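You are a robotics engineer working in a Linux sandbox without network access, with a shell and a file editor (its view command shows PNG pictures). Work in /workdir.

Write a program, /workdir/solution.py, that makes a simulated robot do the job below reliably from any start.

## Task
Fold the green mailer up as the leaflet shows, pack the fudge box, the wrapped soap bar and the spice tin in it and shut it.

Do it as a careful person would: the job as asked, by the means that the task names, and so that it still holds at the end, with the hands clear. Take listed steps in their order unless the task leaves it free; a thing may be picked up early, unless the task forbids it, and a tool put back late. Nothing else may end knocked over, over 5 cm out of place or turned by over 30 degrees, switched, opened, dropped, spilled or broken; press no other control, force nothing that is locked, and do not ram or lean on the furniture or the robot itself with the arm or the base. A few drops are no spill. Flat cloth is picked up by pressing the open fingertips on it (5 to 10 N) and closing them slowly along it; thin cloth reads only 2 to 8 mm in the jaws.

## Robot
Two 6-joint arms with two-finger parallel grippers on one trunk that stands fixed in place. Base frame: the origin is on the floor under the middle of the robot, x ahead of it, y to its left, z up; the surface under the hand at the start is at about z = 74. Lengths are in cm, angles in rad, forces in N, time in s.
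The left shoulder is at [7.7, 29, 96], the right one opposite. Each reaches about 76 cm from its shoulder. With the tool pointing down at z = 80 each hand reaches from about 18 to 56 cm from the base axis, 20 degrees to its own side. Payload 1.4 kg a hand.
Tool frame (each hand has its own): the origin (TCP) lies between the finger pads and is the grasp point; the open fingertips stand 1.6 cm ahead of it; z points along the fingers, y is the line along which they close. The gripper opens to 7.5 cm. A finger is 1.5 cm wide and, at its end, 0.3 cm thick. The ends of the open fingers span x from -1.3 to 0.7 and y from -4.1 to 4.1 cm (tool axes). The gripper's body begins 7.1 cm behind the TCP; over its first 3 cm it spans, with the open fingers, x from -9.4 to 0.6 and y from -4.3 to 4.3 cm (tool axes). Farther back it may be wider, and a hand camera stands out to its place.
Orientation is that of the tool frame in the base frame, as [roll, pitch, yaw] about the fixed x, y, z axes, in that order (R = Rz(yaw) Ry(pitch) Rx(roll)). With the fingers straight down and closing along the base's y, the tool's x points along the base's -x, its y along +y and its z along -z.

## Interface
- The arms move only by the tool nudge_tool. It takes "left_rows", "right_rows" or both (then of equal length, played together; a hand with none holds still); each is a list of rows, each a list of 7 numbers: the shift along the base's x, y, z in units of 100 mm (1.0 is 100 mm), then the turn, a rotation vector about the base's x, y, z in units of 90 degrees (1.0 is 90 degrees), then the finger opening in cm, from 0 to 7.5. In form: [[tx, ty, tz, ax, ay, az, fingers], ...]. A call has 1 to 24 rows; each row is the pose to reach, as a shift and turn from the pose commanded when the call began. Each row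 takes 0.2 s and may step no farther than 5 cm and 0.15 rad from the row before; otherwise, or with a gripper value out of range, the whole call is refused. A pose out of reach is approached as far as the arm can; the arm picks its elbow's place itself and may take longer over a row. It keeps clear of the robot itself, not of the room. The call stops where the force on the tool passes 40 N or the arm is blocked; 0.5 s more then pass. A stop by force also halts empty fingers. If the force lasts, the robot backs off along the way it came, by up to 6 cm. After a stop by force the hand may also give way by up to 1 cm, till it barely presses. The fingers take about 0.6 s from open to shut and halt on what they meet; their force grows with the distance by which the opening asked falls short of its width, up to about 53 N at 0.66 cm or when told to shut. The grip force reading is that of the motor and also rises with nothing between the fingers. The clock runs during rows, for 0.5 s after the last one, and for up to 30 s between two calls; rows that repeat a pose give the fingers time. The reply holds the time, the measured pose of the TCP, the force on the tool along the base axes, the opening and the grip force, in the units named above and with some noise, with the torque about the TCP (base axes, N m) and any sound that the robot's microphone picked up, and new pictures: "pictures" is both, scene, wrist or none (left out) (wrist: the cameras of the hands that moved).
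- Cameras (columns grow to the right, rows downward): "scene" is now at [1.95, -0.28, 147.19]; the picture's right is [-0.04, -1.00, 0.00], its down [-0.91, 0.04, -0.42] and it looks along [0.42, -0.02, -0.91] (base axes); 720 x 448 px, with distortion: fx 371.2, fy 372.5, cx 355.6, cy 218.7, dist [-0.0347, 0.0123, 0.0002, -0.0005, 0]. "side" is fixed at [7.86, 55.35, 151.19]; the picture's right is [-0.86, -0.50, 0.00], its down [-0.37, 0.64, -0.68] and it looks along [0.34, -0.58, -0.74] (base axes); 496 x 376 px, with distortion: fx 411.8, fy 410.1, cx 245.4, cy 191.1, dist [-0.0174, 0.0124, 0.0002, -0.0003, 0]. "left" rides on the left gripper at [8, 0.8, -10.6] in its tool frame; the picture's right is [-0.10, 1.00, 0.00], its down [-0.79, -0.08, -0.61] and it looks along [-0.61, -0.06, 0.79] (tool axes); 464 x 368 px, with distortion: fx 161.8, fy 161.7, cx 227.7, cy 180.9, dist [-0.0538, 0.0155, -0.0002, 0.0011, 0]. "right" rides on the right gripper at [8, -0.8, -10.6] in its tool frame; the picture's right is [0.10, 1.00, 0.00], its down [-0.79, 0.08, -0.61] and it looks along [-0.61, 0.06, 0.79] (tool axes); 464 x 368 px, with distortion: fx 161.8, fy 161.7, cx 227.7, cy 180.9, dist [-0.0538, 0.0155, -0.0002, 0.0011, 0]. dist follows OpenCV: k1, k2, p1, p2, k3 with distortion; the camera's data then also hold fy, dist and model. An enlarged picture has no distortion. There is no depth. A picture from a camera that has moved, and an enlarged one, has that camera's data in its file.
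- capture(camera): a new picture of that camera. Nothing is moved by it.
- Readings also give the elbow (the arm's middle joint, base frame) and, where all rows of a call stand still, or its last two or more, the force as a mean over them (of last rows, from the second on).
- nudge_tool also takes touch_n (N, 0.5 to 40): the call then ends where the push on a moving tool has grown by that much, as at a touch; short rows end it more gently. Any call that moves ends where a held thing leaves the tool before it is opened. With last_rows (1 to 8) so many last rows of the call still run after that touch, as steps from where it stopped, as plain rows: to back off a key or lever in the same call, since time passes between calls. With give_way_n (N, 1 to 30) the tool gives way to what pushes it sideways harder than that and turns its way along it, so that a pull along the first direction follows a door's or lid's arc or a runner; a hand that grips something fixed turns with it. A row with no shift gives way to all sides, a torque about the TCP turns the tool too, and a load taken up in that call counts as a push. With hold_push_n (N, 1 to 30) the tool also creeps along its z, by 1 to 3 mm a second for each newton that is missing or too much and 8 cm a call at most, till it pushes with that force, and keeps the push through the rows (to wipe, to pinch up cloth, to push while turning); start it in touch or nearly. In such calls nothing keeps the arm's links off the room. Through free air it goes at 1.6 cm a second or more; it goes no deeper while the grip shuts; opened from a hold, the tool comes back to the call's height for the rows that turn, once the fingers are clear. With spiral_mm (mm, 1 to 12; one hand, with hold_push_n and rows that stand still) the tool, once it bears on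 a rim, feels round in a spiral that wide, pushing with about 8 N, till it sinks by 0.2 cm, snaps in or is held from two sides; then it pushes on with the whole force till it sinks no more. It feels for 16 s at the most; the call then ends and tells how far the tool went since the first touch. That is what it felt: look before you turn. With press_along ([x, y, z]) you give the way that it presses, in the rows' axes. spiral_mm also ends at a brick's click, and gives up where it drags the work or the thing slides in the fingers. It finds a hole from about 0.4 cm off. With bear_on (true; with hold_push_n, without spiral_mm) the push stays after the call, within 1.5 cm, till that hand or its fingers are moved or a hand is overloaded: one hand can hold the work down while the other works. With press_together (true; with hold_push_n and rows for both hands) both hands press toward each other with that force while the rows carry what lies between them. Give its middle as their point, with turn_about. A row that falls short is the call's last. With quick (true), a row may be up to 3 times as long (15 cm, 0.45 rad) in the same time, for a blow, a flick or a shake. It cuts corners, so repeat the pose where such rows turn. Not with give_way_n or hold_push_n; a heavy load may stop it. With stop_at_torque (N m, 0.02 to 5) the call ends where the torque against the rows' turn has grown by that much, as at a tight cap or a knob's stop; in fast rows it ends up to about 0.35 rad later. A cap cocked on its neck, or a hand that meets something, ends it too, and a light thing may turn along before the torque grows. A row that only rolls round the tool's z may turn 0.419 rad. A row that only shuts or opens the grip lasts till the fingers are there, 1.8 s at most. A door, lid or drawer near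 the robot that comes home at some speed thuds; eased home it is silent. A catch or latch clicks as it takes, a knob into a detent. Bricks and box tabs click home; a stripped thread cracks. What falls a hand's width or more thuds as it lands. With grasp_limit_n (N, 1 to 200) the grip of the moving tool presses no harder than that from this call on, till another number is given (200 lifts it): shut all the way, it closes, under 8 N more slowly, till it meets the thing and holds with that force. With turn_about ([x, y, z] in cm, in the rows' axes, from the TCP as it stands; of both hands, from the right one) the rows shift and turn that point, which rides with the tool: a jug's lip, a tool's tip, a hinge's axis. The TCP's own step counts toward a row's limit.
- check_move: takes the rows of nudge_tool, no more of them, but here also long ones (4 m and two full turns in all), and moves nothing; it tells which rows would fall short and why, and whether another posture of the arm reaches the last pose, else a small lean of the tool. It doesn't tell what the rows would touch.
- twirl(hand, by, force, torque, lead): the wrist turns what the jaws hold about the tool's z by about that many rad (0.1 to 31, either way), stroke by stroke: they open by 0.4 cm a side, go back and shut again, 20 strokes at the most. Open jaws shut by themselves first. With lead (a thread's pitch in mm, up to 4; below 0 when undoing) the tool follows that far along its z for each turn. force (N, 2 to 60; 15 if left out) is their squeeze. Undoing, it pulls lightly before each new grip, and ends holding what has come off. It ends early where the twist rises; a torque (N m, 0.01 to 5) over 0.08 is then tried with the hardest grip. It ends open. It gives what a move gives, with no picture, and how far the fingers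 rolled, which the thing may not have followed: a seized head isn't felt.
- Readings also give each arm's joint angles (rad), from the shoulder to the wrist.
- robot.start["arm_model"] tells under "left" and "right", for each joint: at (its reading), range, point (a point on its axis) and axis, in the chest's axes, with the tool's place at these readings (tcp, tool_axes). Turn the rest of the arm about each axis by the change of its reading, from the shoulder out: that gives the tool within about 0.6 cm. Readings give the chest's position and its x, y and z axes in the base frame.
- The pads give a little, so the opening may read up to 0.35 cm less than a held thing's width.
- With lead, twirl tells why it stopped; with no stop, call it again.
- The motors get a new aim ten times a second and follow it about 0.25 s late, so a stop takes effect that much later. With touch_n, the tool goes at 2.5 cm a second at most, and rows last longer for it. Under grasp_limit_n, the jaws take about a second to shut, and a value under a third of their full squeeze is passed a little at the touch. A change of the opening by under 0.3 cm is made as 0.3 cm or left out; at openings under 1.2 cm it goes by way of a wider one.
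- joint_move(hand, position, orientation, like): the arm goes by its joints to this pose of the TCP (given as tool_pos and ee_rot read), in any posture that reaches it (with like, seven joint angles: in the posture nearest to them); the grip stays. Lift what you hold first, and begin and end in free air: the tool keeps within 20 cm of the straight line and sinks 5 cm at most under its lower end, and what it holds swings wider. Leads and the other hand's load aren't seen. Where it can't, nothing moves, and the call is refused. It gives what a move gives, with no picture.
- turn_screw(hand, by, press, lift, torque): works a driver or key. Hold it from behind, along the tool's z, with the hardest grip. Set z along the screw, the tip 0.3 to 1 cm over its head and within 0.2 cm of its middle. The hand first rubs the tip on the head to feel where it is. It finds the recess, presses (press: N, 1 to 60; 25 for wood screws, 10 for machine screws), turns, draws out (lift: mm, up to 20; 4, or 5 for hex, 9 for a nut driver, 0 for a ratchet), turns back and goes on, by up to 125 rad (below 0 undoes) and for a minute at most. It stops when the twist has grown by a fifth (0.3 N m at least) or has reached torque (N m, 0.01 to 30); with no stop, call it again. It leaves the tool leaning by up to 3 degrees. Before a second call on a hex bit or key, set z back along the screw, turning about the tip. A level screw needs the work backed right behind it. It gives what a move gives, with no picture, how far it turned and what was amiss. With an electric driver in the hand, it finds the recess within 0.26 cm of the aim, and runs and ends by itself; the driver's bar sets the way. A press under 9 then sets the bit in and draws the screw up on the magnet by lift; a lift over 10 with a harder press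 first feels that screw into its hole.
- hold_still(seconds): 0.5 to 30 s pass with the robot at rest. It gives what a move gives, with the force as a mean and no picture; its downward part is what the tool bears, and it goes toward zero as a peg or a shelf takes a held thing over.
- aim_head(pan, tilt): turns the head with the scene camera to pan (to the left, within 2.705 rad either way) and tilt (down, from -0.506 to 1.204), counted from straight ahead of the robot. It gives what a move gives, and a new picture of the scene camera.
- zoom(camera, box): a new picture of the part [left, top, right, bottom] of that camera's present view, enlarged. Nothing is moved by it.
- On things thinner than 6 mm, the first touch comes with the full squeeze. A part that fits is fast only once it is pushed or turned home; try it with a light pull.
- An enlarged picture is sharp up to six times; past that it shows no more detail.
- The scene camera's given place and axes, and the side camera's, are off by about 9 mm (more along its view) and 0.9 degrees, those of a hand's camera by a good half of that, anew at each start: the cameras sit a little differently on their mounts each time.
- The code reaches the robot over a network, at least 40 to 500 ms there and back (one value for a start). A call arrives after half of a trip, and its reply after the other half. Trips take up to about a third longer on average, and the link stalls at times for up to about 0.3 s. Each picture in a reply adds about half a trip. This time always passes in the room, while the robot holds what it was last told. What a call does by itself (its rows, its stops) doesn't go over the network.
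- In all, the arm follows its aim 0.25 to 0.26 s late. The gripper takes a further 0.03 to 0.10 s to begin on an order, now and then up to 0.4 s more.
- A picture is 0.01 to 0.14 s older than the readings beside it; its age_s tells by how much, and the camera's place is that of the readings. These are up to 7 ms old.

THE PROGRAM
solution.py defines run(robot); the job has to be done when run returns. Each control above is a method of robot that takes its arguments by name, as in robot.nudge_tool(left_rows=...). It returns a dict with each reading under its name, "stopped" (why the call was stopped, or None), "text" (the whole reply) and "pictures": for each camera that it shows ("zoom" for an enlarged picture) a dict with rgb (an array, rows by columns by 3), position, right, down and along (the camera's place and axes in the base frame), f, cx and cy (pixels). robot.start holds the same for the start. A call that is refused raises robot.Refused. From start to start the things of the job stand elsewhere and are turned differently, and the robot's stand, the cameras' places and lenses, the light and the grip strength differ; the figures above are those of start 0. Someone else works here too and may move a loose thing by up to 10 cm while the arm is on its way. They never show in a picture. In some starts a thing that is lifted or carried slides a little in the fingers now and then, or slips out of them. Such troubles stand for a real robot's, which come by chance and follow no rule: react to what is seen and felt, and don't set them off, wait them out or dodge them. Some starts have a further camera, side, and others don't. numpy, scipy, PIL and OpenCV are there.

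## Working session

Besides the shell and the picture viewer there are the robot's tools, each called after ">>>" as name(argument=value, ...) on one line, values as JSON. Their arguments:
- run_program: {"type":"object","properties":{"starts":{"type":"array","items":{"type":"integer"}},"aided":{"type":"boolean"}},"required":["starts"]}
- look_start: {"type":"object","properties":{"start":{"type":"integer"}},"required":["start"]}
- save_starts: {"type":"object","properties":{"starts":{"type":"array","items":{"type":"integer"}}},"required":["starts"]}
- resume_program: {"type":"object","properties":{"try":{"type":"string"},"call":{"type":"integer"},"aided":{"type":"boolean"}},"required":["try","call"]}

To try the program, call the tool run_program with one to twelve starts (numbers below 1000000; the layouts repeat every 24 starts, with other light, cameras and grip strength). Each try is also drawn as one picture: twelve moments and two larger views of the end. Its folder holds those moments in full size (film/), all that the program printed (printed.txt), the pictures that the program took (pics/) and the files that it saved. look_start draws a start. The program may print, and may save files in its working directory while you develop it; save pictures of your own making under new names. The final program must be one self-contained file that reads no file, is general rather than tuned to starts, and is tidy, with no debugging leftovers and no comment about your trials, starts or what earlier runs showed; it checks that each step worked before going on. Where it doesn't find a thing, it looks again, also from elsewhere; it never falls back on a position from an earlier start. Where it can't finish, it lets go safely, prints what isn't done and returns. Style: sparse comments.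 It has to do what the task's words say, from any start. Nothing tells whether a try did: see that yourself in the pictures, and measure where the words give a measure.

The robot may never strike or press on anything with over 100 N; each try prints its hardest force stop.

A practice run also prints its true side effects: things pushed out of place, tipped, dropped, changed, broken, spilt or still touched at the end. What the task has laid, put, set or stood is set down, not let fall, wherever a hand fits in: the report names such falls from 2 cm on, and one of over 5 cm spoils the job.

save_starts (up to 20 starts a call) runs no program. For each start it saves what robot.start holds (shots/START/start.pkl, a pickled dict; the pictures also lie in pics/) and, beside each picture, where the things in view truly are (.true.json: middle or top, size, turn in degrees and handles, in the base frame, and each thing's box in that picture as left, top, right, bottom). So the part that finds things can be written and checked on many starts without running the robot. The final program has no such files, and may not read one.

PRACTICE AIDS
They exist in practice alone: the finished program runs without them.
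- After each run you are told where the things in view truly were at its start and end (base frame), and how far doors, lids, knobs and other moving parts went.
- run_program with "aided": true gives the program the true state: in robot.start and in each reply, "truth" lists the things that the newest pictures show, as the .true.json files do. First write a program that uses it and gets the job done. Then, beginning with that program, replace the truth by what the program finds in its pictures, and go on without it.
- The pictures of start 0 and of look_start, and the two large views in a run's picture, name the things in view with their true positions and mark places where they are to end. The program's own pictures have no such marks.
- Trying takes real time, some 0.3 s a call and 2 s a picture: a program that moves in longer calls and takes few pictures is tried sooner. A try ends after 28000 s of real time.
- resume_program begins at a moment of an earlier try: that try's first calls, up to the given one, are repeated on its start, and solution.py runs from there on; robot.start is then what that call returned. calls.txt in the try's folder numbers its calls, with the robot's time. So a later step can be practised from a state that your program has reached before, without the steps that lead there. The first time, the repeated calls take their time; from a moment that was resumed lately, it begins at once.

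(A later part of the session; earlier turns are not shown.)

View /workdir/runs/080_start7/film.png

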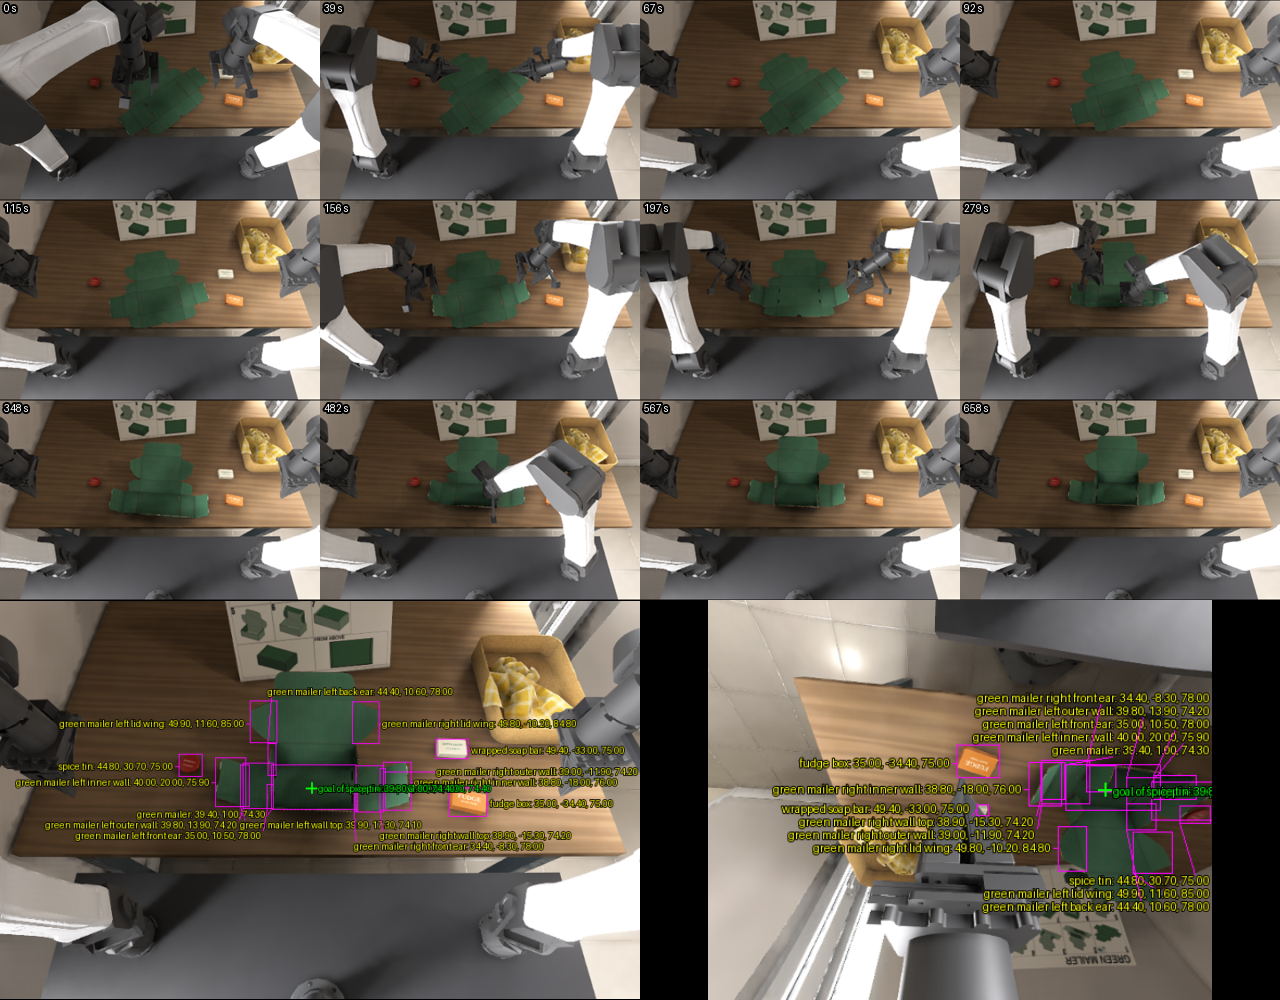

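```bash
cd /workdir; grep -v "taken" runs/080_start11/log.txt | cut -c1-190 | sed -n 1,150p
```

```text
gauge {'left': 12, 'right': 12} frame error [-0.2  0.1  0. ] head [ 0.   0.9  1.5 -0.6  0.1 -0.1]
   left residuals [0.  2.5 0.9 1.1 1.4 1.5 0.7 1.4 1.4 1.2 0.6 1.3] mm; offsets [0.2 0.3 0.8 2.7 1.8 1.9]
   right residuals [0.5 0.6 0.5 2.4 1.9 3.  0.3 0.6 0.8 0.4 0.4 1.6] mm; offsets [ 0.3  0.1  0.4  2.2  1.7 -0.6]
 [42] | box(43.9,4.8,0) fudge[37.5 -7.3  1. ]t0 soap[34.   3.1  1. ]t0 spice[-27.2  -1.5   1. ]t0
   block [ 47.2 -29.6  75. ] turn 104 contrast 0.93 err [ 0.1 -0.4  0. ] -0
   block [ 65.3 -46.6  75. ] turn -1 contrast 0.83 err [ 18.1 -17.4   0. ] 75
   tin [42.3 32.  75. ] turn 0 contrast 0.56 err [-0.1 -0.   0. ] 0
LOOK[50] (43.9,4.8,0)
edge 22.75 clutter 26216
== 1 raise_inner_walls () call 50 t 79
 [51] l[10.  -4.   9.1] d[-0.   0.5 -0.1] g0.0 r[ 9.7 -4.2  8.9] d[0.3 0.7 0.1] g0.0 | 
 [52] l[ 9.  -3.2  2. ] d[-0.2  0.9  0.2] g0.0 r[ 8.7 -3.   2.1] d[0.1 0.7 0.2] g0.0 | 
 [53] l[ 8.5 -2.3  0.3] d[-0.   0.3  0. ] g0.0 r[ 8.3 -2.4  0.2] d[0.2 0.4 0.1] g0.0 | 
 [54] l[ 7.9 -2.7  0.4] d[-0.9 -1.2 -0.1] g0.0 r[ 9.3 -2.9  0.3] d[ 0.7 -1.  -0. ] g0.0 | box(43.5,4.4,0)
 [55] l[ 5.8 -4.7  0.4] d[-0.2 -1.  -0.1] g0.0 r[11.5 -5.5 -0. ] d[-0.1 -0.2  0.3] g0.0 | box(41.8,2.7,-0)
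 [56] l[ 3.9 -7.3  0.4] d[ 0.3 -0.2 -0.1] g0.0 r[12.9 -7.3  0. ] d[-0.1 -0.3  0.3] g0.0 | box(40.2,1.4,0)
 [57] l[ 3.3 -8.1  0.4] d[ 0.4 -0.  -0.1] g0.0 r[13.4 -8.  -0. ] d[-0.1 -0.2  0.3] g0.0 | box(39.5,0.8,0)
 [58] l[ 3.3 -8.1  0.4] d[ 0.3 -0.  -0.1] g0.0 r[13.5 -8.1 -0. ] d[-0.2 -0.1  0.3] g0.0 | 
 [59] l[ 3.3 -8.2  0.4] d[ 0.4  0.1 -0.1] g0.0 r[13.5 -8.4 -0.1] d[-0.2  0.2  0.4] g0.0 | 
 [60] l[ 5.3 -9.4  9.1] d[-0.  -0.3 -0. ] g0.0 r[14.6 -9.7  9.2] d[ 0.2 -0.1 -0.2] g0.0 | box(38.9,0.4,-2)
LOOK[64] (38.9,0.4,-2)
   block [ 47.3 -29.6  75. ] turn 104 contrast 0.93 err [ 0.2 -0.4  0. ] -0
   block [ 65.3 -46.6  75. ] turn -1 contrast 0.83 err [ 18.2 -17.4   0. ] 75
   tin [42.3 32.  75. ] turn 0 contrast 0.56 err [-0.1 -0.   0. ] 0
 [69] l[20.3 -0.5  4.8] d[ 0.2 -0.1  0.1] g7.5 r[20.4 -0.6  4.8] d[0.1 0.  0.2] g7.5 | 
 [70] l[20.3 -0.5  1. ] d[ 0.2 -0.1 -0. ] g7.5 r[20.3 -0.6  0.9] d[ 0.2 -0.   0.1] g7.5 | 
 [71] l[18.7 -0.3  1.1] d[ 0.2 -0.2 -0.1] g7.5 r[18.4 -0.4  1. ] d[ 0.5 -0.2 -0.1] g7.5 | 
 [72] l[12.8 -0.8  6.4] d[-0.1  0.2  0.1] g7.5 r[12.7 -0.6  6.3] d[-0.2 -0.  -0. ] g7.5 | box(38.6,0.7,-2) LI=39 RI=38
 [73] l[19.7 -0.4  8.9] d[-0.2  0.4  0.4] g7.5 r[19.6  0.1  8.9] d[-0.1 -0.1  0.4] g7.5 | 
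LOOK[77] (38.6,0.7,-2) LI=39 RI=38
== 2 start_creases () call 77 t 131
 [78] l[21.8  0.1  6.2] d[-0.1 -0.1  0.2] g7.5 r[21.9 -0.2  6.1] d[-0.3  0.2  0.3] g7.5 | 
 [79] l[17.6 -0.1  2.3] d[-0.2  0.1 -0.4] g7.4 r[17.7 -0.2  2.1] d[-0.2  0.2 -0.3] g7.5 | 
 [80] l[17.5  0.1  1.7] d[ 0.  -0.1  0.1] g0.2 r[17.4  0.   1.5] d[ 0.  -0.   0.3] g0.2 | LT=5 LI=51 RT=6 RI=52
 [82] l[16.5 -8.2  1.9] d[-0.  -0.3 -0.2] g0.2 r[18.4 -7.   1.9] d[ 0.1 -0.2 -0.1] g0.2 | box(30.9,0.1,-0) front=14
 [83] l[16.7 -8.4  1.9] d[-0.2 -0.1 -0.1] g1.5 r[18.6 -7.2  1.8] d[-0.   0.  -0.1] g1.5 | LI=47 RI=47
 [84] l[16.7 -9.5  1.5] d[-0.2  1.   0.3] g1.5 r[18.7 -8.   1.4] d[-0.2  0.8  0.3] g1.5 | box(28.1,0.1,-0) LO=-3 RO=-3 RT=3
 [85] l[16.4 -8.8  1.8] d[0.1 0.3 0. ] g0.2 r[18.5 -7.3  1.7] d[0.1 0.2 0.1] g0.2 | box(28.7,0.1,0) LO=0 LI=50 RO=0 RI=50
 [87] l[17.  -1.4  1.7] d[0.1 0.9 0.1] g0.2 r[18.5  0.1  1.7] d[0.1 0.7 0.1] g0.2 | box(36.2,0.1,0) base=3 back=13 LO=-2 LI=41 RI=40
 [88] l[17.9 -0.3  1.7] d[-0.   0.3  0.1] g2.5 r[17.8 -0.3  1.7] d[-0.   0.3  0.1] g2.5 | box(36.6,0.0,0) base=14 LT=2 RO=-3
 [89] l[23.9  0.   7.1] d[-0.3 -0.   0.2] g3.9 r[23.7 -0.2  7.2] d[-0.2  0.2  0.1] g4.1 | 
LOOK[93] (36.6,0.0,0) base=14 front=14 back=13 LO=-3 LI=39 RO=-3 RT=2 RI=38
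== 3 fold_front () call 93 t 169
 [94] l[ 9.8 -1.   9. ] d[0.2 0.4 0.1] g0.0 r[ 9.9 -0.8  8.9] d[0.2 0.2 0.2] g0.0 | 
 [95] l[9.  0.1 2.1] d[-0.1  0.6  0.1] g0.0 r[8.9 0.3 2. ] d[-0.1  0.4  0.3] g0.0 | base=11
 [96] l[8.5 0.7 0.3] d[-0.   0.3  0. ] g0.0 r[8.6 0.6 0.2] d[-0.1  0.4  0.1] g0.0 | base=0 RO=-0
 [97] l[8.8 0.9 0.3] d[-0.3  1.4  0. ] g0.0 r[8.8 0.7 0.1] d[-0.3  1.5  0.2] g0.0 | 
 [98] l[8.8 1.7 0.3] d[-0.3  1.  -0. ] g0.0 r[8.8 1.5 0.2] d[-0.3  1.1  0.1] g0.0 | box(37.2,0.0,0) LI=39 RI=38
 [99] l[8.6 3.1 0.4] d[-0.2 -0.4 -0.1] g0.0 r[8.7 2.6 0.2] d[-0.2  0.1  0.1] g0.0 | box(38.4,0.1,-1)
 [100] l[9.9 1.  9.1] d[ 0.1  0.1 -0.1] g0.0 r[9.7 1.1 9. ] d[0.3 0.1 0.1] g0.0 | base=12
LOOK[104] (38.7,0.1,-0) base=12 front=13 back=11 LO=-3 LI=38 RO=-2 RI=37
 [105] l[6.8 1.  9.8] d[ 0.3  0.2 -0. ] g0.0 | 
 [106] l[4.8 1.  2.2] d[-0.2  0.2  0. ] g0.0 | 
 [107] l[ 4.6  0.7 -0.3] d[-0.6  0.5  0.6] g0.0 | base=0
LOOK[110] (38.6,0.0,-0) front=13 back=11 LI=38 RI=37?
 [111] r[ 5.1 -9.7  8.2] d[-0.1  0.2  0.1] g7.5 | 
 [112] r[  5.9 -10.2   1.2] d[-0.9  0.6  0.1] g7.5 | 
 [113] r[ 5.5 -7.3  1.5] d[-0.5 -0.5 -0.2] g7.5 l[ 4.8  0.5 -0.4] d[-0.7  0.8  0.7] g0.0 | box(38.7,0.1,0)
 [114] r[ 5.4 -6.4  3.5] d[-0.4 -0.2  0.2] g7.5 l[ 4.8  0.4 -0.6] d[-0.7  0.9  0.9] g0.0 | front=32
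 [115] r[ 5.4 -4.8  5.3] d[-0.4 -0.1 -0. ] g6.7 l[ 4.8  0.6 -0.5] d[-0.7  0.7  0.8] g0.0 | front=58
 [116] r[ 5.4 -3.5  5.6] d[-0.4 -0.3 -0.2] g5.0 l[ 4.8  0.6 -0.4] d[-0.7  0.7  0.7] g0.0 | front=81
 [117] r[ 5.4 -1.1  4.9] d[-0.4 -0.8 -0.1] g4.1 l[ 4.9  0.4 -0.7] d[-0.8  0.9  1. ] g0.0 | front=119
 [118] r[5.3 0.  3.8] d[-0.3 -0.2 -0.4] g4.1 l[ 4.8  0.6 -0.4] d[-0.7  0.7  0.7] g0.0 | front=136 LFE=-3 RFE=-3
 [119] l[ 4.8  0.8 -0.4] d[-0.7  0.5  0.7] g0.0 | 
 [120] r[ 5.3 -0.6  3.1] d[-0.3  0.5  0.4] g4.0 | LFE=-6 RFE=-6
 [121] l[7.2 1.4 9.6] d[-0.  -0.1  0.2] g0.0 | LFE=-4 RFE=-4
 [122] r[ 5.8 -2.1  1. ] d[-0.8  2.6  1.3] g4.1 | front=142 LFE=-10 RFE=-10
 [123] r[ 5.  -5.3 13.5] d[ 0.  -0.3 -0.1] g5.4 | box(40.1,0.0,-0) base=12 front=80 LFE=0 RO=-4 RFE=0
 [124] | back=10
LOOK[127] (40.1,0.0,-0) base=12 front=80 back=10 LO=-4 LI=38 RO=-4 RI=37
== 4 raise_back () call 127 t 232
 [128] l[ 9.5 -4.3  8.8] d[-0.5  0.5  0.2] g0.0 r[ 9.1 -4.   8.9] d[-0.1  0.2  0.1] g0.0 | 
 [129] l[ 8.2 -3.2  1.9] d[-0.4  0.6  0.4] g0.0 r[ 8.  -3.3  1.8] d[-0.2  0.7  0.4] g0.0 | base=5
 [130] l[ 7.8 -2.4  0.3] d[-0.3  0.1  0. ] g0.0 r[ 7.6 -2.6  0.2] d[-0.1  0.3  0.1] g0.0 | base=0 RO=-0
 [131] l[ 7.6 -3.   0.4] d[-0.1 -1.6 -0.1] g0.0 r[ 7.6 -3.2  0.3] d[-0.1 -1.4 -0. ] g0.0 | box(39.6,-0.1,-0)
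 [132] l[ 7.3 -6.1  0.4] d[ 0.2 -0.8 -0.1] g0.0 r[ 7.7 -6.3  0.3] d[-0.2 -0.6  0. ] g0.0 | box(36.9,-0.3,0)
 [133] l[ 7.3 -9.   0.4] d[ 0.2 -0.1 -0.1] g0.0 r[ 7.8 -9.   0.3] d[-0.2 -0.1  0. ] g0.0 | box(34.3,-0.3,0)
  >>[134] left hand out of reach, approached as far as the arm can: row 1 (row 1: the arm would meet the robot's body; short by 0.8 cm and 0.0 rad)
 [134] l[ 7.3 -9.2  0.4] d[-0.  0.  0.] g0.0 r[ 7.7 -9.7  0.3] d[-0.2 -0.2  0. ] g0.0 | box(34.0,-0.4,-1)
PRINT raise_back was stopped: out of reach
 [135] l[ 6.8 -9.4  0.5] d[ 0.4  0.2 -0.1] g1.5 | 
 [136] l[ 10.2 -13.5   7.3] d[-1.5  2.8  0.9] g1.5 | box(33.1,0.0,2)
 [137] l[  8.8 -12.2   8.3] d[-1.6  2.9  1.1] g1.5 | 
 [138] r[  7.1 -10.2   0.5] d[ 0.4  0.  -0.2] g1.5 | 
 [139] r[  9.2 -11.6   8. ] d[-0.3  0.   0. ] g1.5 | box(32.8,-0.2,1) base=11
 [140] | front=77 RO=-3
LOOK[143] (32.5,-0.3,1) base=11 front=77 back=10 LO=-3 LI=38 RO=-3 RI=37
== 4 raise_back () call 143 t 263
 [144] r[ 6.  -3.5 10. ] d[0.3 0.5 0.3] g0.0 | 
 [145] r[ 5.6 -3.1  2.2] d[0.1 0.5 0.1] g0.0 | 
 [146] r[ 5.4 -3.2 -0.1] d[0.1 0.7 0.4] g0.0 | box(32.4,-0.3,1) base=0 RO=0
LOOK[149] (32.4,-0.3,1) front=77 back=11 LI=38? RI=37
 [150] l[18.1 16.   5.3] d[-1.6  2.9  1.2] g0.0 | 
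  >>[151] stopped in row 8 (left hand): the force on the tool passed its limit at 40 N (the readings are from after the stop); the commanded pose is now the measured one
 [151] l[12.  15.9  0.7] d[-0.  0.  0.] g0.0 | box(32.6,-0.4,-1)
PRINT raise_back was stopped: stopped in row 8 (left hand): the force on the tool passed its limit at 40 N (the readings are from after the stop); the commanded pose is now the measured one
 [152] l[11.9 15.8  1. ] d[ 0.1  0.  -0.3] g1.5 | back=15 LW=4
 [153] l[19.1 15.8  4.3] d[-0.5  0.3  0.8] g1.5 | box(32.8,-0.5,-2) LW=1
 [154] l[12.3 15.6  8.8] d[-0.3  0.3  1. ] g1.5 | 
 [155] r[ 5.3 -2.5  0.3] d[ 0.1 -0.3 -0.1] g1.5 | box(32.4,-0.5,-2) back=12
 [156] r[ 6.6 -3.3  7.8] d[-0.5  0.1  0.4] g1.5 | base=13
LOOK[160] (32.4,-0.5,-2) base=13 front=76 back=12 LO=-3 LI=37 RO=-2 RI=37
== 4 raise_back () call 160 t 297
 [161] r[ 6.2 -3.6  9.8] d[0.2 0.6 0.5] g0.0 | 
 [162] r[ 5.9 -3.5  1.8] d[-0.2  0.9  0.5] g0.0 | base=7
 [163] r[ 5.6 -3.5 -0.1] d[-0.1  1.   0.4] g0.0 | base=0
LOOK[166] (32.3,-0.5,-2) front=76 back=12 LI=37? RI=37
 [167] l[17.  18.7  5.5] d[-0.5  0.2  1. ] g0.0 | 
 [168] l[10.8 18.7  0.4] d[-1.8  0.2  1.1] g0.0 | 
 [169] l[10.6 18.9  0.5] d[-1.6  0.   1. ] g0.0 r[ 5.7 -3.3 -0.1] d[-0.2  0.8  0.4] g0.0 | box(32.6,-0.7,-3)
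 [170] l[ 8.5 15.2  7.4] d[-1.4  0.2  1.6] g0.0 r[ 5.7 -3.2 -0.1] d[-0.2  0.7  0.4] g0.0 | box(32.9,-0.9,-5) back=35 lid=4 LW=42
 [171] l[ 7.4  8.4 11.7] d[-0.9  0.5  1.1] g0.0 r[ 5.8 -3.1 -0.1] d[-0.3  0.6  0.4] g0.0 | back=84 LW=21
 [172] l[ 7.6  6.  12.2] d[-1.1 -2.3  0.8] g0.0 r[ 5.8 -3.1 -0.1] d[-0.3  0.7  0.4] g0.0 | back=98 lid=-0 flap=-4
 [173] r[ 5.7 -3.2 -0.1] d[-0.2  0.8  0.4] g0.0 | 
 [174] l[18.6 15.6 12.8] d[-0.6  0.   0.8] g0.0 | back=46
 [176] r[ 6.2 -3.2 10. ] d[0.2 0.2 0.3] g0.0 | 
LOOK[180] (33.0,-1.0,-6) front=76 back=46 LO=-2 LI=37 RO=-2 RI=36
== 5 fold_back () call 180 t 339
 [181] l[ 9.4 -4.8  8.6] d[-0.6  0.4  0.4] g0.0 r[ 9.4 -3.6  8.6] d[-0.2  0.4  0.4] g0.0 | 
 [182] l[ 8.7 -3.7  1.7] d[-0.9  0.6  0.5] g0.0 r[ 8.4 -2.7  1.5] d[-0.6  0.5  0.8] g0.0 | 
 [183] l[ 8.5 -3.3  0.2] d[-1.   0.6  0.1] g0.0 r[ 8.3 -2.6  0.1] d[-0.8  0.7  0.2] g0.0 | 
 [184] l[ 8.5 -3.2  0.3] d[-0.4  0.4 -0. ] g0.0 r[ 8.3 -2.5  0.1] d[-1.5  1.3  0.2] g0.0 | 
 [185] l[ 8.4 -3.2  0.4] d[-0.2  0.1 -0.1] g0.0 r[ 8.3 -2.4  0.1] d[-1.6  1.7  0.2] g0.0 | 
 [186] l[ 8.3 -3.2  0.4] d[-0.2  0.  -0.1] g0.0 r[ 7.4 -1.6  0.2] d[-0.8  0.9  0.1] g0.0 | 
 [187] l[ 9.8 -4.7  8.8] d[-0.3 -0.2  0.2] g0.0 r[ 8.3 -2.   8.8] d[ 0.  -0.   0.2] g0.0 | box(33.0,-2.0,-5)
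LOOK[191] (33.0,-2.0,-5) front=76 back=44 LO=-3 LI=37 RI=36
 [192] l[ 9.6 -4.3  8.6] d[-0.7  0.   0.5] g0.0 r[ 9.2 -3.5  8.7] d[-0.1  0.1  0.3] g0.0 | 
 [193] l[ 8.8 -3.6  1.7] d[-1.   0.6  0.6] g0.0 r[ 8.4 -2.9  1.6] d[-0.5  0.6  0.6] g0.0 | 
 [194] l[ 8.6 -3.2  0.3] d[-1.1  0.6  0. ] g0.0 r[ 8.2 -2.8  0.1] d[-0.7  0.8  0.2] g0.0 | 
 [195] l[ 8.7 -3.1  0.4] d[ 0.2  0.4 -0.1] g0.0 r[ 8.1 -2.7  0.1] d[-2.   1.3  0.2] g0.0 | 
 [196] l[ 8.8 -3.1  0.4] d[ 0.5  0.1 -0.1] g0.0 r[ 8.  -2.7  0.1] d[-2.3  1.7  0.2] g0.0 | 
 [197] l[ 9.  -2.9  0.4] d[ 0.2 -0.  -0.1] g0.0 r[ 7.5 -2.4  0.2] d[-1.9  1.3  0.1] g0.0 | 
 [198] l[10.5 -4.7  8.9] d[0.1 0.1 0.2] g0.0 r[ 7.3 -2.1  8.7] d[ 0.  -0.3  0.3] g0.0 | box(33.3,-1.5,-5)
LOOK[202] (33.3,-1.5,-5) front=76 back=44 LO=-2 LI=37 RO=-2 RI=36
 [203] l[ 9.2 -4.7  8.5] d[-0.3  0.4  0.6] g0.0 r[ 9.5 -3.9  8.4] d[-0.4  0.5  0.6] g0.0 | 
 [204] l[ 8.2 -3.5  1.6] d[-0.4  0.5  0.7] g0.0 r[ 8.2 -2.6  1.8] d[-0.3  0.3  0.4] g0.0 | 
 [205] l[ 8.2 -3.5  0.2] d[-0.7  0.9  0.1] g0.0 r[ 8.2 -2.6  0.1] d[-0.7  0.6  0.2] g0.0 | 
 [206] l[ 8.4 -3.3  0.4] d[ 0.1  0.4 -0.1] g0.0 r[ 8.1 -2.6  0.1] d[-1.6  1.   0.2] g0.0 | 
 [207] l[ 8.4 -3.3  0.4] d[ 0.3  0.1 -0.1] g0.0 r[ 8.  -2.6  0.1] d[-1.8  1.3  0.2] g0.0 | 
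 [208] l[ 8.6 -3.2  0.4] d[ 0.2  0.  -0.1] g0.0 r[ 7.7 -2.4  0.2] d[-1.6  1.1  0.1] g0.0 | back=43
 [209] l[10.2 -5.1  8.9] d[-0.   0.3  0.2] g0.0 r[ 8.  -2.7  8.7] d[-0.2 -0.   0.3] g0.0 | box(33.6,-1.3,-5)
LOOK[213] (33.6,-1.3,-5) front=76 back=43 LO=-2 LI=37 RO=-2 RI=36
 [214] r[20.8 -1.7  8.3] d[0.1 0.7 0.5] g0.0 | flap=-1
 [215] r[16.6 -1.9  1.6] d[0.  0.9 0.4] g0.0 | 
 [216] r[16.  -1.7 -0.2] d[-0.4  0.7  0.5] g0.0 | 
LOOK[219] (33.6,-1.2,-5) front=76 back=43 LO=-2 LI=37? RT=2 RI=36
 [220] l[17.3 15.2  5.6] d[-0.3 -0.1  0.9] g0.0 | 
 [221] l[ 8.8 13.3  6.7] d[-0.2  1.1  0.4] g0.0 r[16.1 -1.6 -0.2] d[-0.4  0.6  0.5] g0.0 | LO=-6 LW=26
 [222] l[ 6.3  6.4 12.3] d[-0.9  0.1  0.9] g0.0 r[16.1 -1.6 -0.2] d[-0.4  0.6  0.5] g0.0 | back=89 LW=20 RT=11
 [223] l[ 3.7 -1.8  6.9] d[-0.7  1.2  0.4] g0.0 r[16.1 -1.6 -0.2] d[-0.4  0.6  0.5] g0.0 | back=137 lid=10 RT=3
```

```bash
cd /workdir; grep -n "^def " dev/steps1.py; sed -n '/^def fold_front/,/^def /p' dev/steps1.py | head -60
```

```text
3:def lean(tilt, az=0):
7:def slant(out, front):
9:def pad(m, h, u, z, tilt, push=0, press=0, grip=7.5, **k):
11:def wall_grip(m, h, depth, grip, slope=45, beta=10, **k):
14:def pitched(m, deg, lift):
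17:def park(b):
19:def seq(*gs): return {h: [g(h) for g in gs] for h in HANDS}
20:def drag(b, m, to):
34:def squeeze(b, m):
52:def take_walls(b, m):
56:def brake(b, edge, y=0):
74:def holder(m, h, u, v, z=0.3, press=0, tilt=(8, 0), x=FRONT, **k):
76:def hold_down(b, m, h, u, v, press=22, **k):
80:def let_up(b, h, z=12):
83:def raised(g, dz, **k): return Goal(g.p + A(0, 0, dz), g.R, g.grip, **k)
84:def backed(g, d, **k): return Goal(g.p - g.R[:, 2] * d, g.R, g.grip, **k)
85:def aside(b, m, h):
87:def stroke(m, h, tip, z, x, grip, normal, force, extra=(0, 0, 0), **k):
91:def sweep(b, m, h, path, legs, speed=1.2):
101:def slack(g): return Goal(g.p, g.R, g.grip)
102:def front_sweep(m, h, deg, gap=0, **k):
109:def back_sweep(m, h, deg, r=13, u=None, gap=0, **k):
115:def fold_front(b, m):
125:def raise_back(b, m):
136:def fold_back(b, m):
147:def shove(b, m, to):
153:def ear_sweep(m, h, wall, deg, d=3.8, gap=0, give=1, **k):
165:def fold_ear(b, m, h, wall):
173:def shove(b, m, to, u=5, **k):
178:def uz(deg): return A(np.cos(rad(deg)), 0, np.sin(rad(deg)))
179:def tilted(out, front):
182:def lift_side(b, m, h):
191:def fold_side(b, m, h):
200:def fold_front(b, m):
213:def back_press(m, d, r, f):
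215:def fold_back(b, m):
228:def fold_ear(b, m, h, wall):
235:def nudge_walls(b, m, h):
244:def wing_hook(m, h, deg, u=10, r=12, f=0, grip=7.5, **k):
247:def nudge_walls(b, m, h):
258:def ear_sweep(m, h, wall, deg, gap=0, give=1, **k):
271:def fold_ear(b, m, h, wall):
279:def fold_ear(b, m, h, wall):
286:def fold_side(b, m, h):
298:def fold_side(b, m, h):
310:def seat(b, m, h):
324:def roll_side(b, m, h):
331:def hold_in(b, m, h):
333:def swap(b, m, h):
337:def astride(m, h, z, grip, press=0, v=0, **k):
339:def hold_astride(b, m, h):
343:def clamp(b, m, h):
347:def nudge_walls(b, m, h):
359:def ear_grip(m, h, wall, w, grip, press=0, u=9.7):
364:def set_wall(b, m, h, wall):
369:def free_wall(b, m, h, wall):
371:def roll_at(m, h, u, z, out, grip, fu=0, fz=0):
373:def roll_legs(b, m, h, legs):
376:def half_roll(b, m, h):
379:def full_roll(b, m, h):
381:def roll_at(m, h, u, z, out, grip, fu=0, fz=0):
383:def seat(b, m, h):
393:def seat(b, m, h):
403:def ridge(m, h, z, grip, fz=0, out=0, **k): return m.goal(h, A(9.55, 3.1 - 1.15 * max(z - 2.5, 0), z), *tilted(out, 49), grip, A(0, 0, fz), **k)
404:def seat(b, m, h):
412:def leave_side(b, m, h):
414:def wing_back(b, m, h):
419:def seat(b, m, h):
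427:def seat(b, m, h, limit=6):
436:def pack(b, m, h, name, u, width, side, az=0):
459:def lid_axes(phi):
462:def wing_at(phi, alpha, d, r):
465:def wing_grip(m, h, alpha, grip, d=4.0, slope=55, phi=0, **k):
469:def flap_grip(m, h, phi, theta, grip, s=3.3, u=3, skew=0, press=0, **k):
472:def bend_wings(b, m):
480:def bend_flap(b, m, h):
487:def press_flap(b, m, h):
497:def wing_push(m, h, phi, alpha, gap=0, f=0, down=0, **k):
500:def lower_lid(b, m):
506:def flap_push(m, h, phi, beta, s=3.8, gap=0, f=0, drag=0, **k):
509:def lid_push(m, h, phi, r=6.5, gap=0, f=0, **k):
512:def tuck(b, m, h):
524:def fork(m, h, phi, beta, u, grip, along, lift=0, f=0, down=0, **k):
529:def lower_lid(b, m):
536:def flap_point(phi, beta, s, u=3):
539:def across(tilt, out=10):
541:def bend_flap(b, m, h):
551:def corner(m, h, phi, beta, s, r=6.5, gap=0, press=0, **k):
556:def on_lid(m, h, phi, r=6.5, press=0, tilt=0, grip=7.5):
559:def tuck(b, m, h):
568:def jaws(m, h, phi, u, front, grip, r=6.8, slope=58, force=(0, 0, 0), twist=0, **k):
573:def lower_lid(b, m):
588:def lower_lid(b, m, g=1.3):
601:def corner(m, h, phi, beta, s, r, gap=0, press=0, least=5, **k):
606:def tuck(b, m, h):
615:def lower_lid(b, m, g=2.1, off=0):
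628:def tuck(b, m, h):
637:def corner(m, h, phi, beta, s, r, gap=0, press=0, least=0, dv=0, dz=0, **k):
643:def tuck(b, m, h, **off):
def fold_front(b, m):
    hold_down(b, m, "left", 4, 1.2, 28, tilt=(18, 0))
    m = see(b, "held", side=False); d0 = m.fold["front"]
    g = slack(front_sweep(m, "right", d0, 1.8))
    b.move(speed=3, right=[raised(g, 9, by_joints=True), g])
    sweep(b, m, "right", lambda d: front_sweep(m, "right", d), ((d0, 27, 38), (50, 62), (72, 85), (100, 115), (130, 142)), 1)
    see(b, "front flat")
    g = slack(front_sweep(m, "right", 73, 1.5))
    b.move(speed=2, right=[slack(front_sweep(m, "right", d)) for d in (120, 90, 73)] + [g, raised(g, 8)])
    aside(b, m, "right"); let_up(b, "left")
def raise_back(b, m):
def fold_front(b, m):
    hold_down(b, m, "left", 4, 1.2, 28, tilt=(18, 0))
    m = see(b, "held", side=False); d0 = m.fold["front"]
    g = slack(front_sweep(m, "right", d0, 1.8))
    b.move(speed=3, right=[raised(g, 9, by_joints=True), g])
    sweep(b, m, "right", lambda d: front_sweep(m, "right", d), ((d0, 27, 38), (50, 62), (72, 85), (100, 115), (130, 142)), 1)
    def press(d, f):
        g = front_sweep(m, "right", d); g.force = m.R @ A(0, 0.1 * f, -f); return g
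    b.move(right=[press(142, 10)]); let_up(b, "left")
    b.move(speed=1, rest=5, right=[press(150, 20), press(158, 27)]); print(tips(b, m)); b.robot.state()
    g = slack(front_sweep(m, "right", 80, 1.5))
    b.move(speed=2, right=[press(145, 8)] + [slack(front_sweep(m, "right", d)) for d in (120, 100, 80)] + [g, raised(g, 8)])
    aside(b, m, "right")
def back_press(m, d, r, f):
```

```bash
cd /workdir; ls runs | tr '\n' ' '; grep -v "taken" runs/080_start11/log.txt | grep -E "LOOK|==" | cut -c1-150 | sed -n 22,42p
```

```text
003_start0 004_start2 005_start2 006_start2 007_start11 008_start11 009_start22 010_start22 011_start11 012_start5 012_start9 013_start7 014_start7 015_start7 016_start11 017_start7 018_start7 019_start7 020_start7 021_start7 022_start7 023_start7 024_start31 024_start55 024_start7 025_start7 026_start7 027_start7 028_start7 029_start7 030_start7 031_start7 032_start7 033_start7 034_start7 035_start7 036_start7 037_start7 038_start7 039_start7 040_start7 041_start7 042_start7 043_start7 044_start7 045_start7 046_start7 047_start7 048_start7 049_start7 050_start7 051_start7 052_start7 053_start7 054_start7 055_start7 056_start7 057_start7 058_start7 059_start7 060_start7 061_start7 062_start7 063_start7 064_start7 065_start7 066_start7 067_start7 068_start7 069_start7 070_start7 071_start7 072_start7 073_start7 074_start7 075_start7 076_start7 077_start11 077_start2 077_start7 077_start9 078_start11 078_start2 078_start7 080_start11 080_start7 LOOK[213] (33.6,-1.3,-5) front=76 back=43 LO=-2 LI=37 RO=-2 RI=36
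LOOK[219] (33.6,-1.2,-5) front=76 back=43 LO=-2 LI=37? RT=2 RI=36
LOOK[234] (33.4,-1.1,-4) front=76 back=85 LO=-2 LI=36 LW=18 RI=36 RBE=-13
== 6 fold_ears ('right',) call 234 t 454
LOOK[247] (38.0,0.3,-4) front=76 back=76 LO=-2 LI=36 LW=18 RI=36 RBE=-13
LOOK[253] (38.4,0.2,-4) front=76 back=75 LI=36 LBE=-13 LW=18 RI=36? RBE=-13?
LOOK[265] (38.4,0.2,-4) front=76 back=67 LI=36 LBE=-13 LW=18 RI=36? RBE=89
LOOK[277] (38.5,0.2,-4) front=66 back=67 LI=36 LBE=-13 LW=18 RI=36? RFE=94 RBE=89
LOOK[282] (38.3,0.3,-4) front=66 back=67 LO=-2 LI=36 LBE=-13? LW=18 RI=36 RFE=94 RBE=89
== 7 fold_ears ('left',) call 282 t 548
LOOK[288] (38.5,0.4,-4) front=66 back=67 LI=36? LBE=-13? LW=18? RI=36 RFE=94 RBE=89
LOOK[300] (38.5,0.4,-4) front=66 back=65 LI=36? LBE=87 LW=18? RI=36 RFE=94 RBE=89
LOOK[312] (38.6,0.4,-4) front=66 back=65 LI=36? LFE=95 LBE=87 LW=18? RI=36 RFE=94 RBE=89
LOOK[317] (38.5,0.3,-4) front=66 back=65 LO=-2 LI=36 LFE=95 LBE=82? LW=18 RI=36 RFE=94 RBE=89
== 8 push_wing_back ('left',) call 317 t 619
LOOK[323] (38.8,0.4,-3) front=66 back=65 LO=-2? LI=36? LFE=95 LBE=87 LW=18? RI=36 RFE=94 RBE=89
LOOK[332] (38.8,0.4,-3) front=66 back=66 LO=-2 LI=36 LFE=95 LBE=87? LW=18 RI=36 RFE=94 RBE=89
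== 8 push_wing_back ('left',) call 332 t 652
LOOK[338] (39.2,0.6,-3) front=66 back=66 LO=-2? LI=36? LFE=95 LBE=87 LW=18? RI=36 RFE=94 RBE=89
LOOK[347] (39.1,0.5,-3) front=66 back=66 LO=-2 LI=36 LFE=95 LBE=87? LW=18 RI=36 RFE=94 RBE=89
== 8 push_wing_back ('left',) call 347 t 686
```

```bash
cd /workdir; sed -n '102,108p;258,285p;333,336p;359,435p' dev/steps1.py | cut -c1-260; for r in 058 059 060 061 062 063 064; do echo == $r; grep -E "^(LOOK|see|[a-z ]+:|CHECK)" runs/${r}_start7/log.txt | cut -c1-170 | head -0; done; head -c 2500 runs/060_start7/log.txt
```

```text
def front_sweep(m, h, deg, gap=0, **k):
    a = rad(deg); along, normal = A(0, -np.cos(a), np.sin(a)), A(0, np.sin(a), np.cos(a))
    hinge = A(5, -5.65, 0.15); tilt = np.interp(deg, [60, 150], [18, 8]); below = min(1.6, 6.3 * np.sin(rad(m.fold["front"])))
    tip = hinge + along * 6.3 + below * A(0, np.tan(rad(tilt)), -1) if deg < 72 else hinge + along * 4.65 - normal * 0.2
    grip = np.interp(deg, [50, 100], [7.5, 4])
    return stroke(m, h, tip - A(0, gap, 0), slant(np.interp(deg, [20, 110], [14, 27]), tilt), OUTWARD, grip, normal,
                  np.interp(deg - m.fold["front"], [0, 15, 60, 80], [0, 4.2, 4.5, 5.5]), -along * np.interp(deg, [30, 60], [6, 0]), at=A(0, grip / 2, 1.6), **k)
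def ear_sweep(m, h, wall, deg, gap=0, give=1, **k):
    d = np.interp(deg, [0, 40, 100, 150], [3.4, 2.8, 2.8, 3.5])
    s = 1 if wall == "back" else -1
    w = rad(m.fold[wall] + np.interp(deg, [0, 20, 60, 100, 140, 175], [0, 3, 3, 0, -6, -14]) * give); e = rad(deg)
    up, inner = A(0, s * np.cos(w), np.sin(w)), A(0, -s * np.sin(w), np.cos(w))
    along, normal = OUTWARD * np.cos(e) + inner * np.sin(e), inner * np.cos(e) - OUTWARD * np.sin(e)
    tip = A(9.5, s * 5.65, 0.15) + up * np.interp(deg, [90, 150], [2.2, 1.5]) + along * d - normal * (0.6 + gap)
    if wall == "back":
        z, x = slant(np.interp(deg, [0, 90, 170], [42, 33, 36]), np.interp(deg, [-30, 10, 90, 170], [-15, 0, 36, 32])), FRONT
    else:
        a = rad(np.clip(deg, 30, 90))
        z, x = slant(np.interp(deg, [-30, 0, 90], [5, 10, 25]), np.interp(deg, [0, 90, 170], [10, 12, 5])), A(-np.cos(a), -np.sin(a), 0)
    return stroke(m, h, tip, z, x, 0, normal, np.interp(deg, [60, 130, 175], [1.3, 2, 3]), **k)
def fold_ear(b, m, h, wall):
    e0 = m.fold[f"{h} {wall} ear"]
    g = slack(ear_sweep(m, h, wall, e0, gap=1.5))
    b.move(speed=3, **{h: [backed(g, 8, by_joints=True), g]})
    sweep(b, m, h, lambda d: ear_sweep(m, h, wall, d), ((e0, 20, 45), (70, 90, 115, 135), (155, 170), (182, 182)))
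    see(b, "ear flat", 18)
    gs = [slack(ear_sweep(m, h, wall, d, give=0)) for d in (150, 125, 100, 78)]
    b.move(speed=2, **{h: gs + [backed(gs[-1], 8)]})
def fold_ear(b, m, h, wall):
    e0 = m.fold[f"{h} {wall} ear"]
    g = slack(ear_sweep(m, h, wall, e0, gap=1.5))
    b.move(speed=3, **{h: [backed(g, 8, by_joints=True), g]})
    sweep(b, m, h, lambda d: ear_sweep(m, h, wall, d), ((e0, 20, 45, 70), (90, 115, 135), (150, 162)))
    gs = [slack(ear_sweep(m, h, wall, d, give=0)) for d in (150, 125, 100, 78)]
    b.move(speed=2, **{h: gs + [backed(gs[-1], 8)]})
def swap(b, m, h):
    """Hand h takes over the holding."""
    aside(b, m, h); let_up(b, OTHER[h]); aside(b, m, OTHER[h]); hold_in(b, m, h)
    return see(b, "held", side=False)
def ear_grip(m, h, wall, w, grip, press=0, u=9.7):
    s = 1 if wall == "back" else -1; a = rad(w)
    tilt = 40 - 0.7 * (92 - w) if wall == "back" else 18 + 0.7 * (92 - w)
    tcp = A(u, s * (5.65 + 2.6 * np.cos(a) - 3.7 * np.sin(a)), 0.15 + 2.6 * np.sin(a) + 3.7 * np.cos(a))
    return m.goal(h, tcp, *tilted(0, tilt), grip, A(0, 0, -press), at=A(0, 0, 0))
def set_wall(b, m, h, wall):
    w = np.clip(m.fold[wall], 55, 88)
    b.move(speed=1.5, **{h: [ear_grip(m, h, wall, w, 4, u=9.9)]})
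    b.move(speed=1, rest=4, grasp_limit_n=15, **{h: [ear_grip(m, h, wall, w, 2), ear_grip(m, h, wall, w, 0)]}); print(tips(b, m, [h]), b.reply[h + "_gripper_force"]); b.robot.state()
    b.move(speed=1, rest=2, **{h: [ear_grip(m, h, wall, (w + 92) / 2, 0, 6), ear_grip(m, h, wall, 92, 0, 11 if wall == "front" else 16)]}); print(tips(b, m, [h]), b.reply[h + "_gripper_force"]); b.robot.state()
def free_wall(b, m, h, wall):
    b.move(speed=1, rest=2, grasp_limit_n=200, **{h: [ear_grip(m, h, wall, 90, 0), ear_grip(m, h, wall, 90, 4)]})
def roll_at(m, h, u, z, out, grip, fu=0, fz=0):
    return m.goal(h, A(u, 0.3, z), *tilted(out, 27), grip, A(fu, 0, fz), at=A(0, -grip / 2, 1.6))
def roll_legs(b, m, h, legs):
    for leg in legs:
        b.move(speed=1, **{h: [roll_at(m, h, *p) for p in leg]}); print(tips(b, m, [h])); b.robot.state()
def half_roll(b, m, h):
    b.move(speed=3, **{h: [roll_at(m, h, 23, 9, 40, 4.5), roll_at(m, h, 20.5, 4, 55, 4.5)]})
    roll_legs(b, m, h, ([(13.6, 4, 55, 4.5, -1.5, 0), (12, 4.6, 42, 4.5, -1.5, -1)], [(10.6, 4.6, 28, 4.5, -1.5, -2), (10.5, 4.6, 25, 4.5, -0.5, -2)]))
def full_roll(b, m, h):
    roll_legs(b, m, h, ([(10.3, 3.8, 10, 4.5, -1, -4)], [(10.1, 3, 3, 3.8, 0, -4)], [(10.1, 2.4, 0, 2.5, 0, -3)], [(10.1, 2.4, 0, 1.3, 0, -2)] * 3))
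def roll_at(m, h, u, z, out, grip, fu=0, fz=0):
    return m.goal(h, A(u, np.interp(out, [28, 55], [3.1, 1.5]), z), *tilted(out, np.interp(out, [0, 28, 55], [49, 42, 30])), grip, A(fu, 0, fz), at=A(0, -grip / 2, 1.6))
def seat(b, m, h):
    def at(z, grip, fz=0): return m.goal(h, A(9.55, 3.1, z), *tilted(0, 49), grip, A(0, 0, fz))
    def show():
        a = b.arm[h]; print("palm", np.round(m.R.T @ (a.p + a.R @ PALM - m.origin), 1), tips(b, m, [h]), b.reply[h + "_gripper_force"]); b.robot.state()
    b.arm[h].contact = PALM
    for fz, grip in ((-6, 1.2), (-13, 1.2), (-20, 1.2), (-25, 1.2), (-20, 0.6), (-20, 1.2)):
        b.move(speed=1, rest=4, **{h: [at(1.4, grip, fz)]}); show()
        if "click" in b.reply["text"]: break
    see(b, "seated", 18)
    b.move(speed=1, **{h: [at(1.6, 1.2)]}); b.arm[h].contact = TIP
def seat(b, m, h):
    def at(z, grip, fz=0): return m.goal(h, A(9.55, 3.1, z), *tilted(0, 49), grip, A(0, 0, fz))
    def show():
        a = b.arm[h]; print("palm", np.round(m.R.T @ (a.p + a.R @ PALM - m.origin), 1), tips(b, m, [h]), b.reply[h + "_gripper_force"]); b.robot.state()
    b.arm[h].contact = PALM
    for z, fz, grip in ((2.2, 0, 0.6), (2.2, 0, 1.2), (1.6, -12, 1.2), (1.6, -22, 1.2), (1.6, -20, 0.6), (1.8, -3, 0.6), (1.8, -3, 1.2), (1.6, -22, 1.2), (1.6, -20, 0.6), (1.8, -3, 0.6), (1.8, -3, 1.2), (1.6, -22, 1.2)):
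        b.move(speed=1, rest=4, **{h: [at(z, grip, fz)]}); show()
        if "click" in b.reply["text"]: break
    see(b, "seated", 18)
    b.move(speed=1, **{h: [at(1.6, 1.2)]}); b.arm[h].contact = TIP
def ridge(m, h, z, grip, fz=0, out=0, **k): return m.goal(h, A(9.55, 3.1 - 1.15 * max(z - 2.5, 0), z), *tilted(out, 49), grip, A(0, 0, fz), **k)
def seat(b, m, h):
    def show():
        a = b.arm[h]; print("palm", np.round(m.R.T @ (a.p + a.R @ PALM - m.origin), 1), tips(b, m, [h]), b.reply[h + "_gripper_force"]); b.robot.state()
    b.arm[h].contact = PALM
    for z, fz, grip in ((2.2, 0, 0.6), (2.2, 0, 1.2), (1.6, -12, 1.2), (1.6, -22, 1.2), (1.6, -20, 0.6), (1.8, -3, 0.6), (1.8, -3, 1.2), (1.6, -24, 1.2)):
        b.move(speed=1, rest=4, **{h: [ridge(m, h, z, grip, fz)]}); show()
        if "click" in b.reply["text"]: break
    b.move(speed=1, **{h: [ridge(m, h, 1.6, 1.2)]}); b.arm[h].contact = TIP
def leave_side(b, m, h):
    b.move(speed=1.5, **{h: [ridge(m, h, 2.5, 3), ridge(m, h, 8.5, 3)]})
def wing_back(b, m, h):
    def at(v, f=0, **k): return m.goal(h, A(12.8, v, 12.5), slant(25, 55), FRONT, 0, A(0, f, 0), **k)
    b.move(speed=3, **{h: [at(1, by_joints=True)]})
    b.move(speed=1.5, **{h: [at(4.5), at(9, 3)]}); print(tips(b, m)); b.robot.state()
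    b.move(speed=2.5, **{h: [at(2)]}); aside(b, m, h)
def seat(b, m, h):
    def show():
        a = b.arm[h]; print("palm", np.round(m.R.T @ (a.p + a.R @ PALM - m.origin), 1), tips(b, m, [h]), b.reply[h + "_gripper_force"]); b.robot.state()
    b.arm[h].contact = PALM
    for z, fz, limit in ((2.2, 0, 30), (2.2, 0, 7), (1.6, -12, 7), (1.6, -22, 7), (1.8, -3, 30), (1.8, -3, 10), (1.6, -24, 10), (1.6, -24, 4)):
        b.move(speed=1, rest=4, grasp_limit_n=limit, **{h: [ridge(m, h, z, 0, fz)]}); show()
        if "click" in b.reply["text"]: break
    b.move(speed=1, grasp_limit_n=200, **{h: [ridge(m, h, 1.6, 1.2)]}); b.arm[h].contact = TIP
def seat(b, m, h, limit=6):
    def show():
        a = b.arm[h]; print("palm", np.round(m.R.T @ (a.p + a.R @ PALM - m.origin), 1), tips(b, m, [h]), b.reply[h + "_gripper_force"]); b.robot.state()
    b.arm[h].contact = PALM
    for z, fz, grip in ((2.2, 0, 1.6), (2.2, 0, 0), (1.6, -12, 0), (1.6, -22, 0), (1.6, -25, 0), (1.6, -20, 1.3), (1.6, -20, 0), (1.8, -3, 1.3), (1.8, -3, 0), (1.6, -24, 0)):
        b.arm[h].grip = grip
        b.move(speed=1, rest=5, grasp_limit_n=limit, **{h: [ridge(m, h, z, grip, fz)]}); show()
        if "click" in b.reply["text"]: break
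    b.move(speed=1, grasp_limit_n=200, **{h: [ridge(m, h, 1.6, 1.2)]}); b.arm[h].contact = TIP
== 058
== 059
== 060
== 061
== 062
== 063
== 064
[174] clear box [38.9, -0.1, 74.4] -85 tilt 1 | front=88 back=88 lid=-1 flap=-1? LO=90 LT=84 LI=96 LFE=90 LBE=90? LW=-0 RO=-6? RT=1? RI=39 RFE=90? RBE=85 RW=10
[176] held box [38.0, 0.1, 74.2] -91 tilt 1 | front=88 back=88 lid=-0 flap=-1 LO=90 LT=84 LI=96 LFE=90 LBE=90? LW=-0 RO=-6? RT=1? RI=39? RFE=90? RBE=85 RW=10
l [-9.2  2.3  1.8] F[ 0. -1.  3.] X[-0.  1. -6.] g0.8 r [15.6  5.   5.2] F[ 1. -0.  1.] X[ 28. -26.  20.] g0.0
[178]  box [38.0, 0.1, 74.2] -91 tilt 1 | front=88 back=88 lid=0 flap=-1? LO=90 LT=84 LI=96 LFE=90 LBE=90? LW=-0 RO=-0 RT=1 RI=39 RFE=90 RBE=85 RW=10
l [-9.8  2.5  1.8] F[-1. -0.  3.] X[ 0. -1. -5.] g0.8 r [ 6.6  4.9 12.3] F[ 4. -2. -0.] X[  2. -10.   4.] g0.0
[179]  box [38.8, 0.8, 74.4] -88 tilt 1 | front=88 back=88 lid=-5 flap=-1 LO=90 LT=85 LI=96 LFE=90 LBE=90? LW=-0 RO=-0? RT=1? RI=39? RFE=90? RBE=85 RW=120
l [-9.8  2.5  1.8] F[-1. -0.  3.] X[ 0. -1. -6.] g0.8 r [12.7  5.4 16.5] F[-1. -1. -1.] X[ 11. -16.  10.] g4.5
[180]  box [38.7, 0.9, 74.2] -89 tilt 1 | front=88 back=88 lid=-2 flap=-1 LO=90 LT=84 LI=96 LFE=90 LBE=90? LW=-0 RO=-0? RT=1? RI=39? RFE=90? RBE=85 RW=61
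[181] lifted box [38.7, 0.9, 74.2] -89 tilt 1 | front=88 back=88 lid=-2 flap=-1 LO=90 LT=84 LI=96 LFE=90 LBE=90? LW=-0 RO=-0? RT=1? RI=39? RFE=90? RBE=85 RW=61
r [8.9 8.4 9.2] F[ 7. -2.  1.] X[ 31. -46.  29.] g4.5
[183]  box [39.7, 2.2, 74.2] -84 tilt 1 | front=88 back=88 lid=-8 flap=-1? LO=90 LT=85 LI=95 LFE=90 LBE=90? LW=-0 RO=0 RT=1? RI=39? RFE=90 RBE=85 RW=89
r [8.1 9.9 9.5] F[ 7. -3.  2.] X[ 20. -53.  30.] g4.5
[184]  box [40.3, 2.9, 74.2] -82 tilt 0 | front=88 back=88 lid=-15 flap=-1? LO=90 LT=85 LI=95 LFE=90 LBE=90? LW=-0 RO=0? RT=1? RI=39? RFE=90 RBE=85 RW=99
r [8.3 9.8 9.2] F[11. -3.  9.] X[  5. -38.  14.] g4.5
[185]  box [40.3, 2.9, 74.2] -82 tilt 0 | front=88 back=88 lid=-11 flap=-1? LO=90 LT=85 LI=95 LFE=90 LBE=90? LW=-0 RO=0? RT=1? RI=39? RFE=90 RBE=85 RW=112
r [8.2 8.8 6.8] F[ 6. -2.  4.] X[  3. -32.  12.] g3.8
[186]  box [40.2, 2.8, 74.2] -82 tilt 0 | front=88 back=87 lid=-3 flap=-1? LO=90 LT=85 LI=95 LFE=90 LBE=90? LW=-0 RO=-0 RT=1 RI=39? RFE=90 RBE=85 RW=119
r [7.8 8.1 5.4] F[ 5. -4.  5.] X[  5. -30.  14.] g2.5
[187]  box [40.1, 2.6, 74.2] -83 tilt 1 | front=88 back=87 lid=-2 flap=-1? LO=90 LT=85 LI=95 LFE=90 LBE=90? LW=-0 RO=0 RT=1 RI=39? RFE=90 RBE=85 RW=126
r [7.4 8.1 5.4] F[1. 1. 1.] X[  8. -33.  18.] g1.2
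[188]  box [40.1, 2.5, 74.2] -83 tilt 1 | front=88 back=87 lid=-2 flap=-1? LO=90 LT=85 LI=96 LFE=90 LBE=90? LW=-0 RO=0 RT=1 RI=39? RFE=90 RBE=8
```

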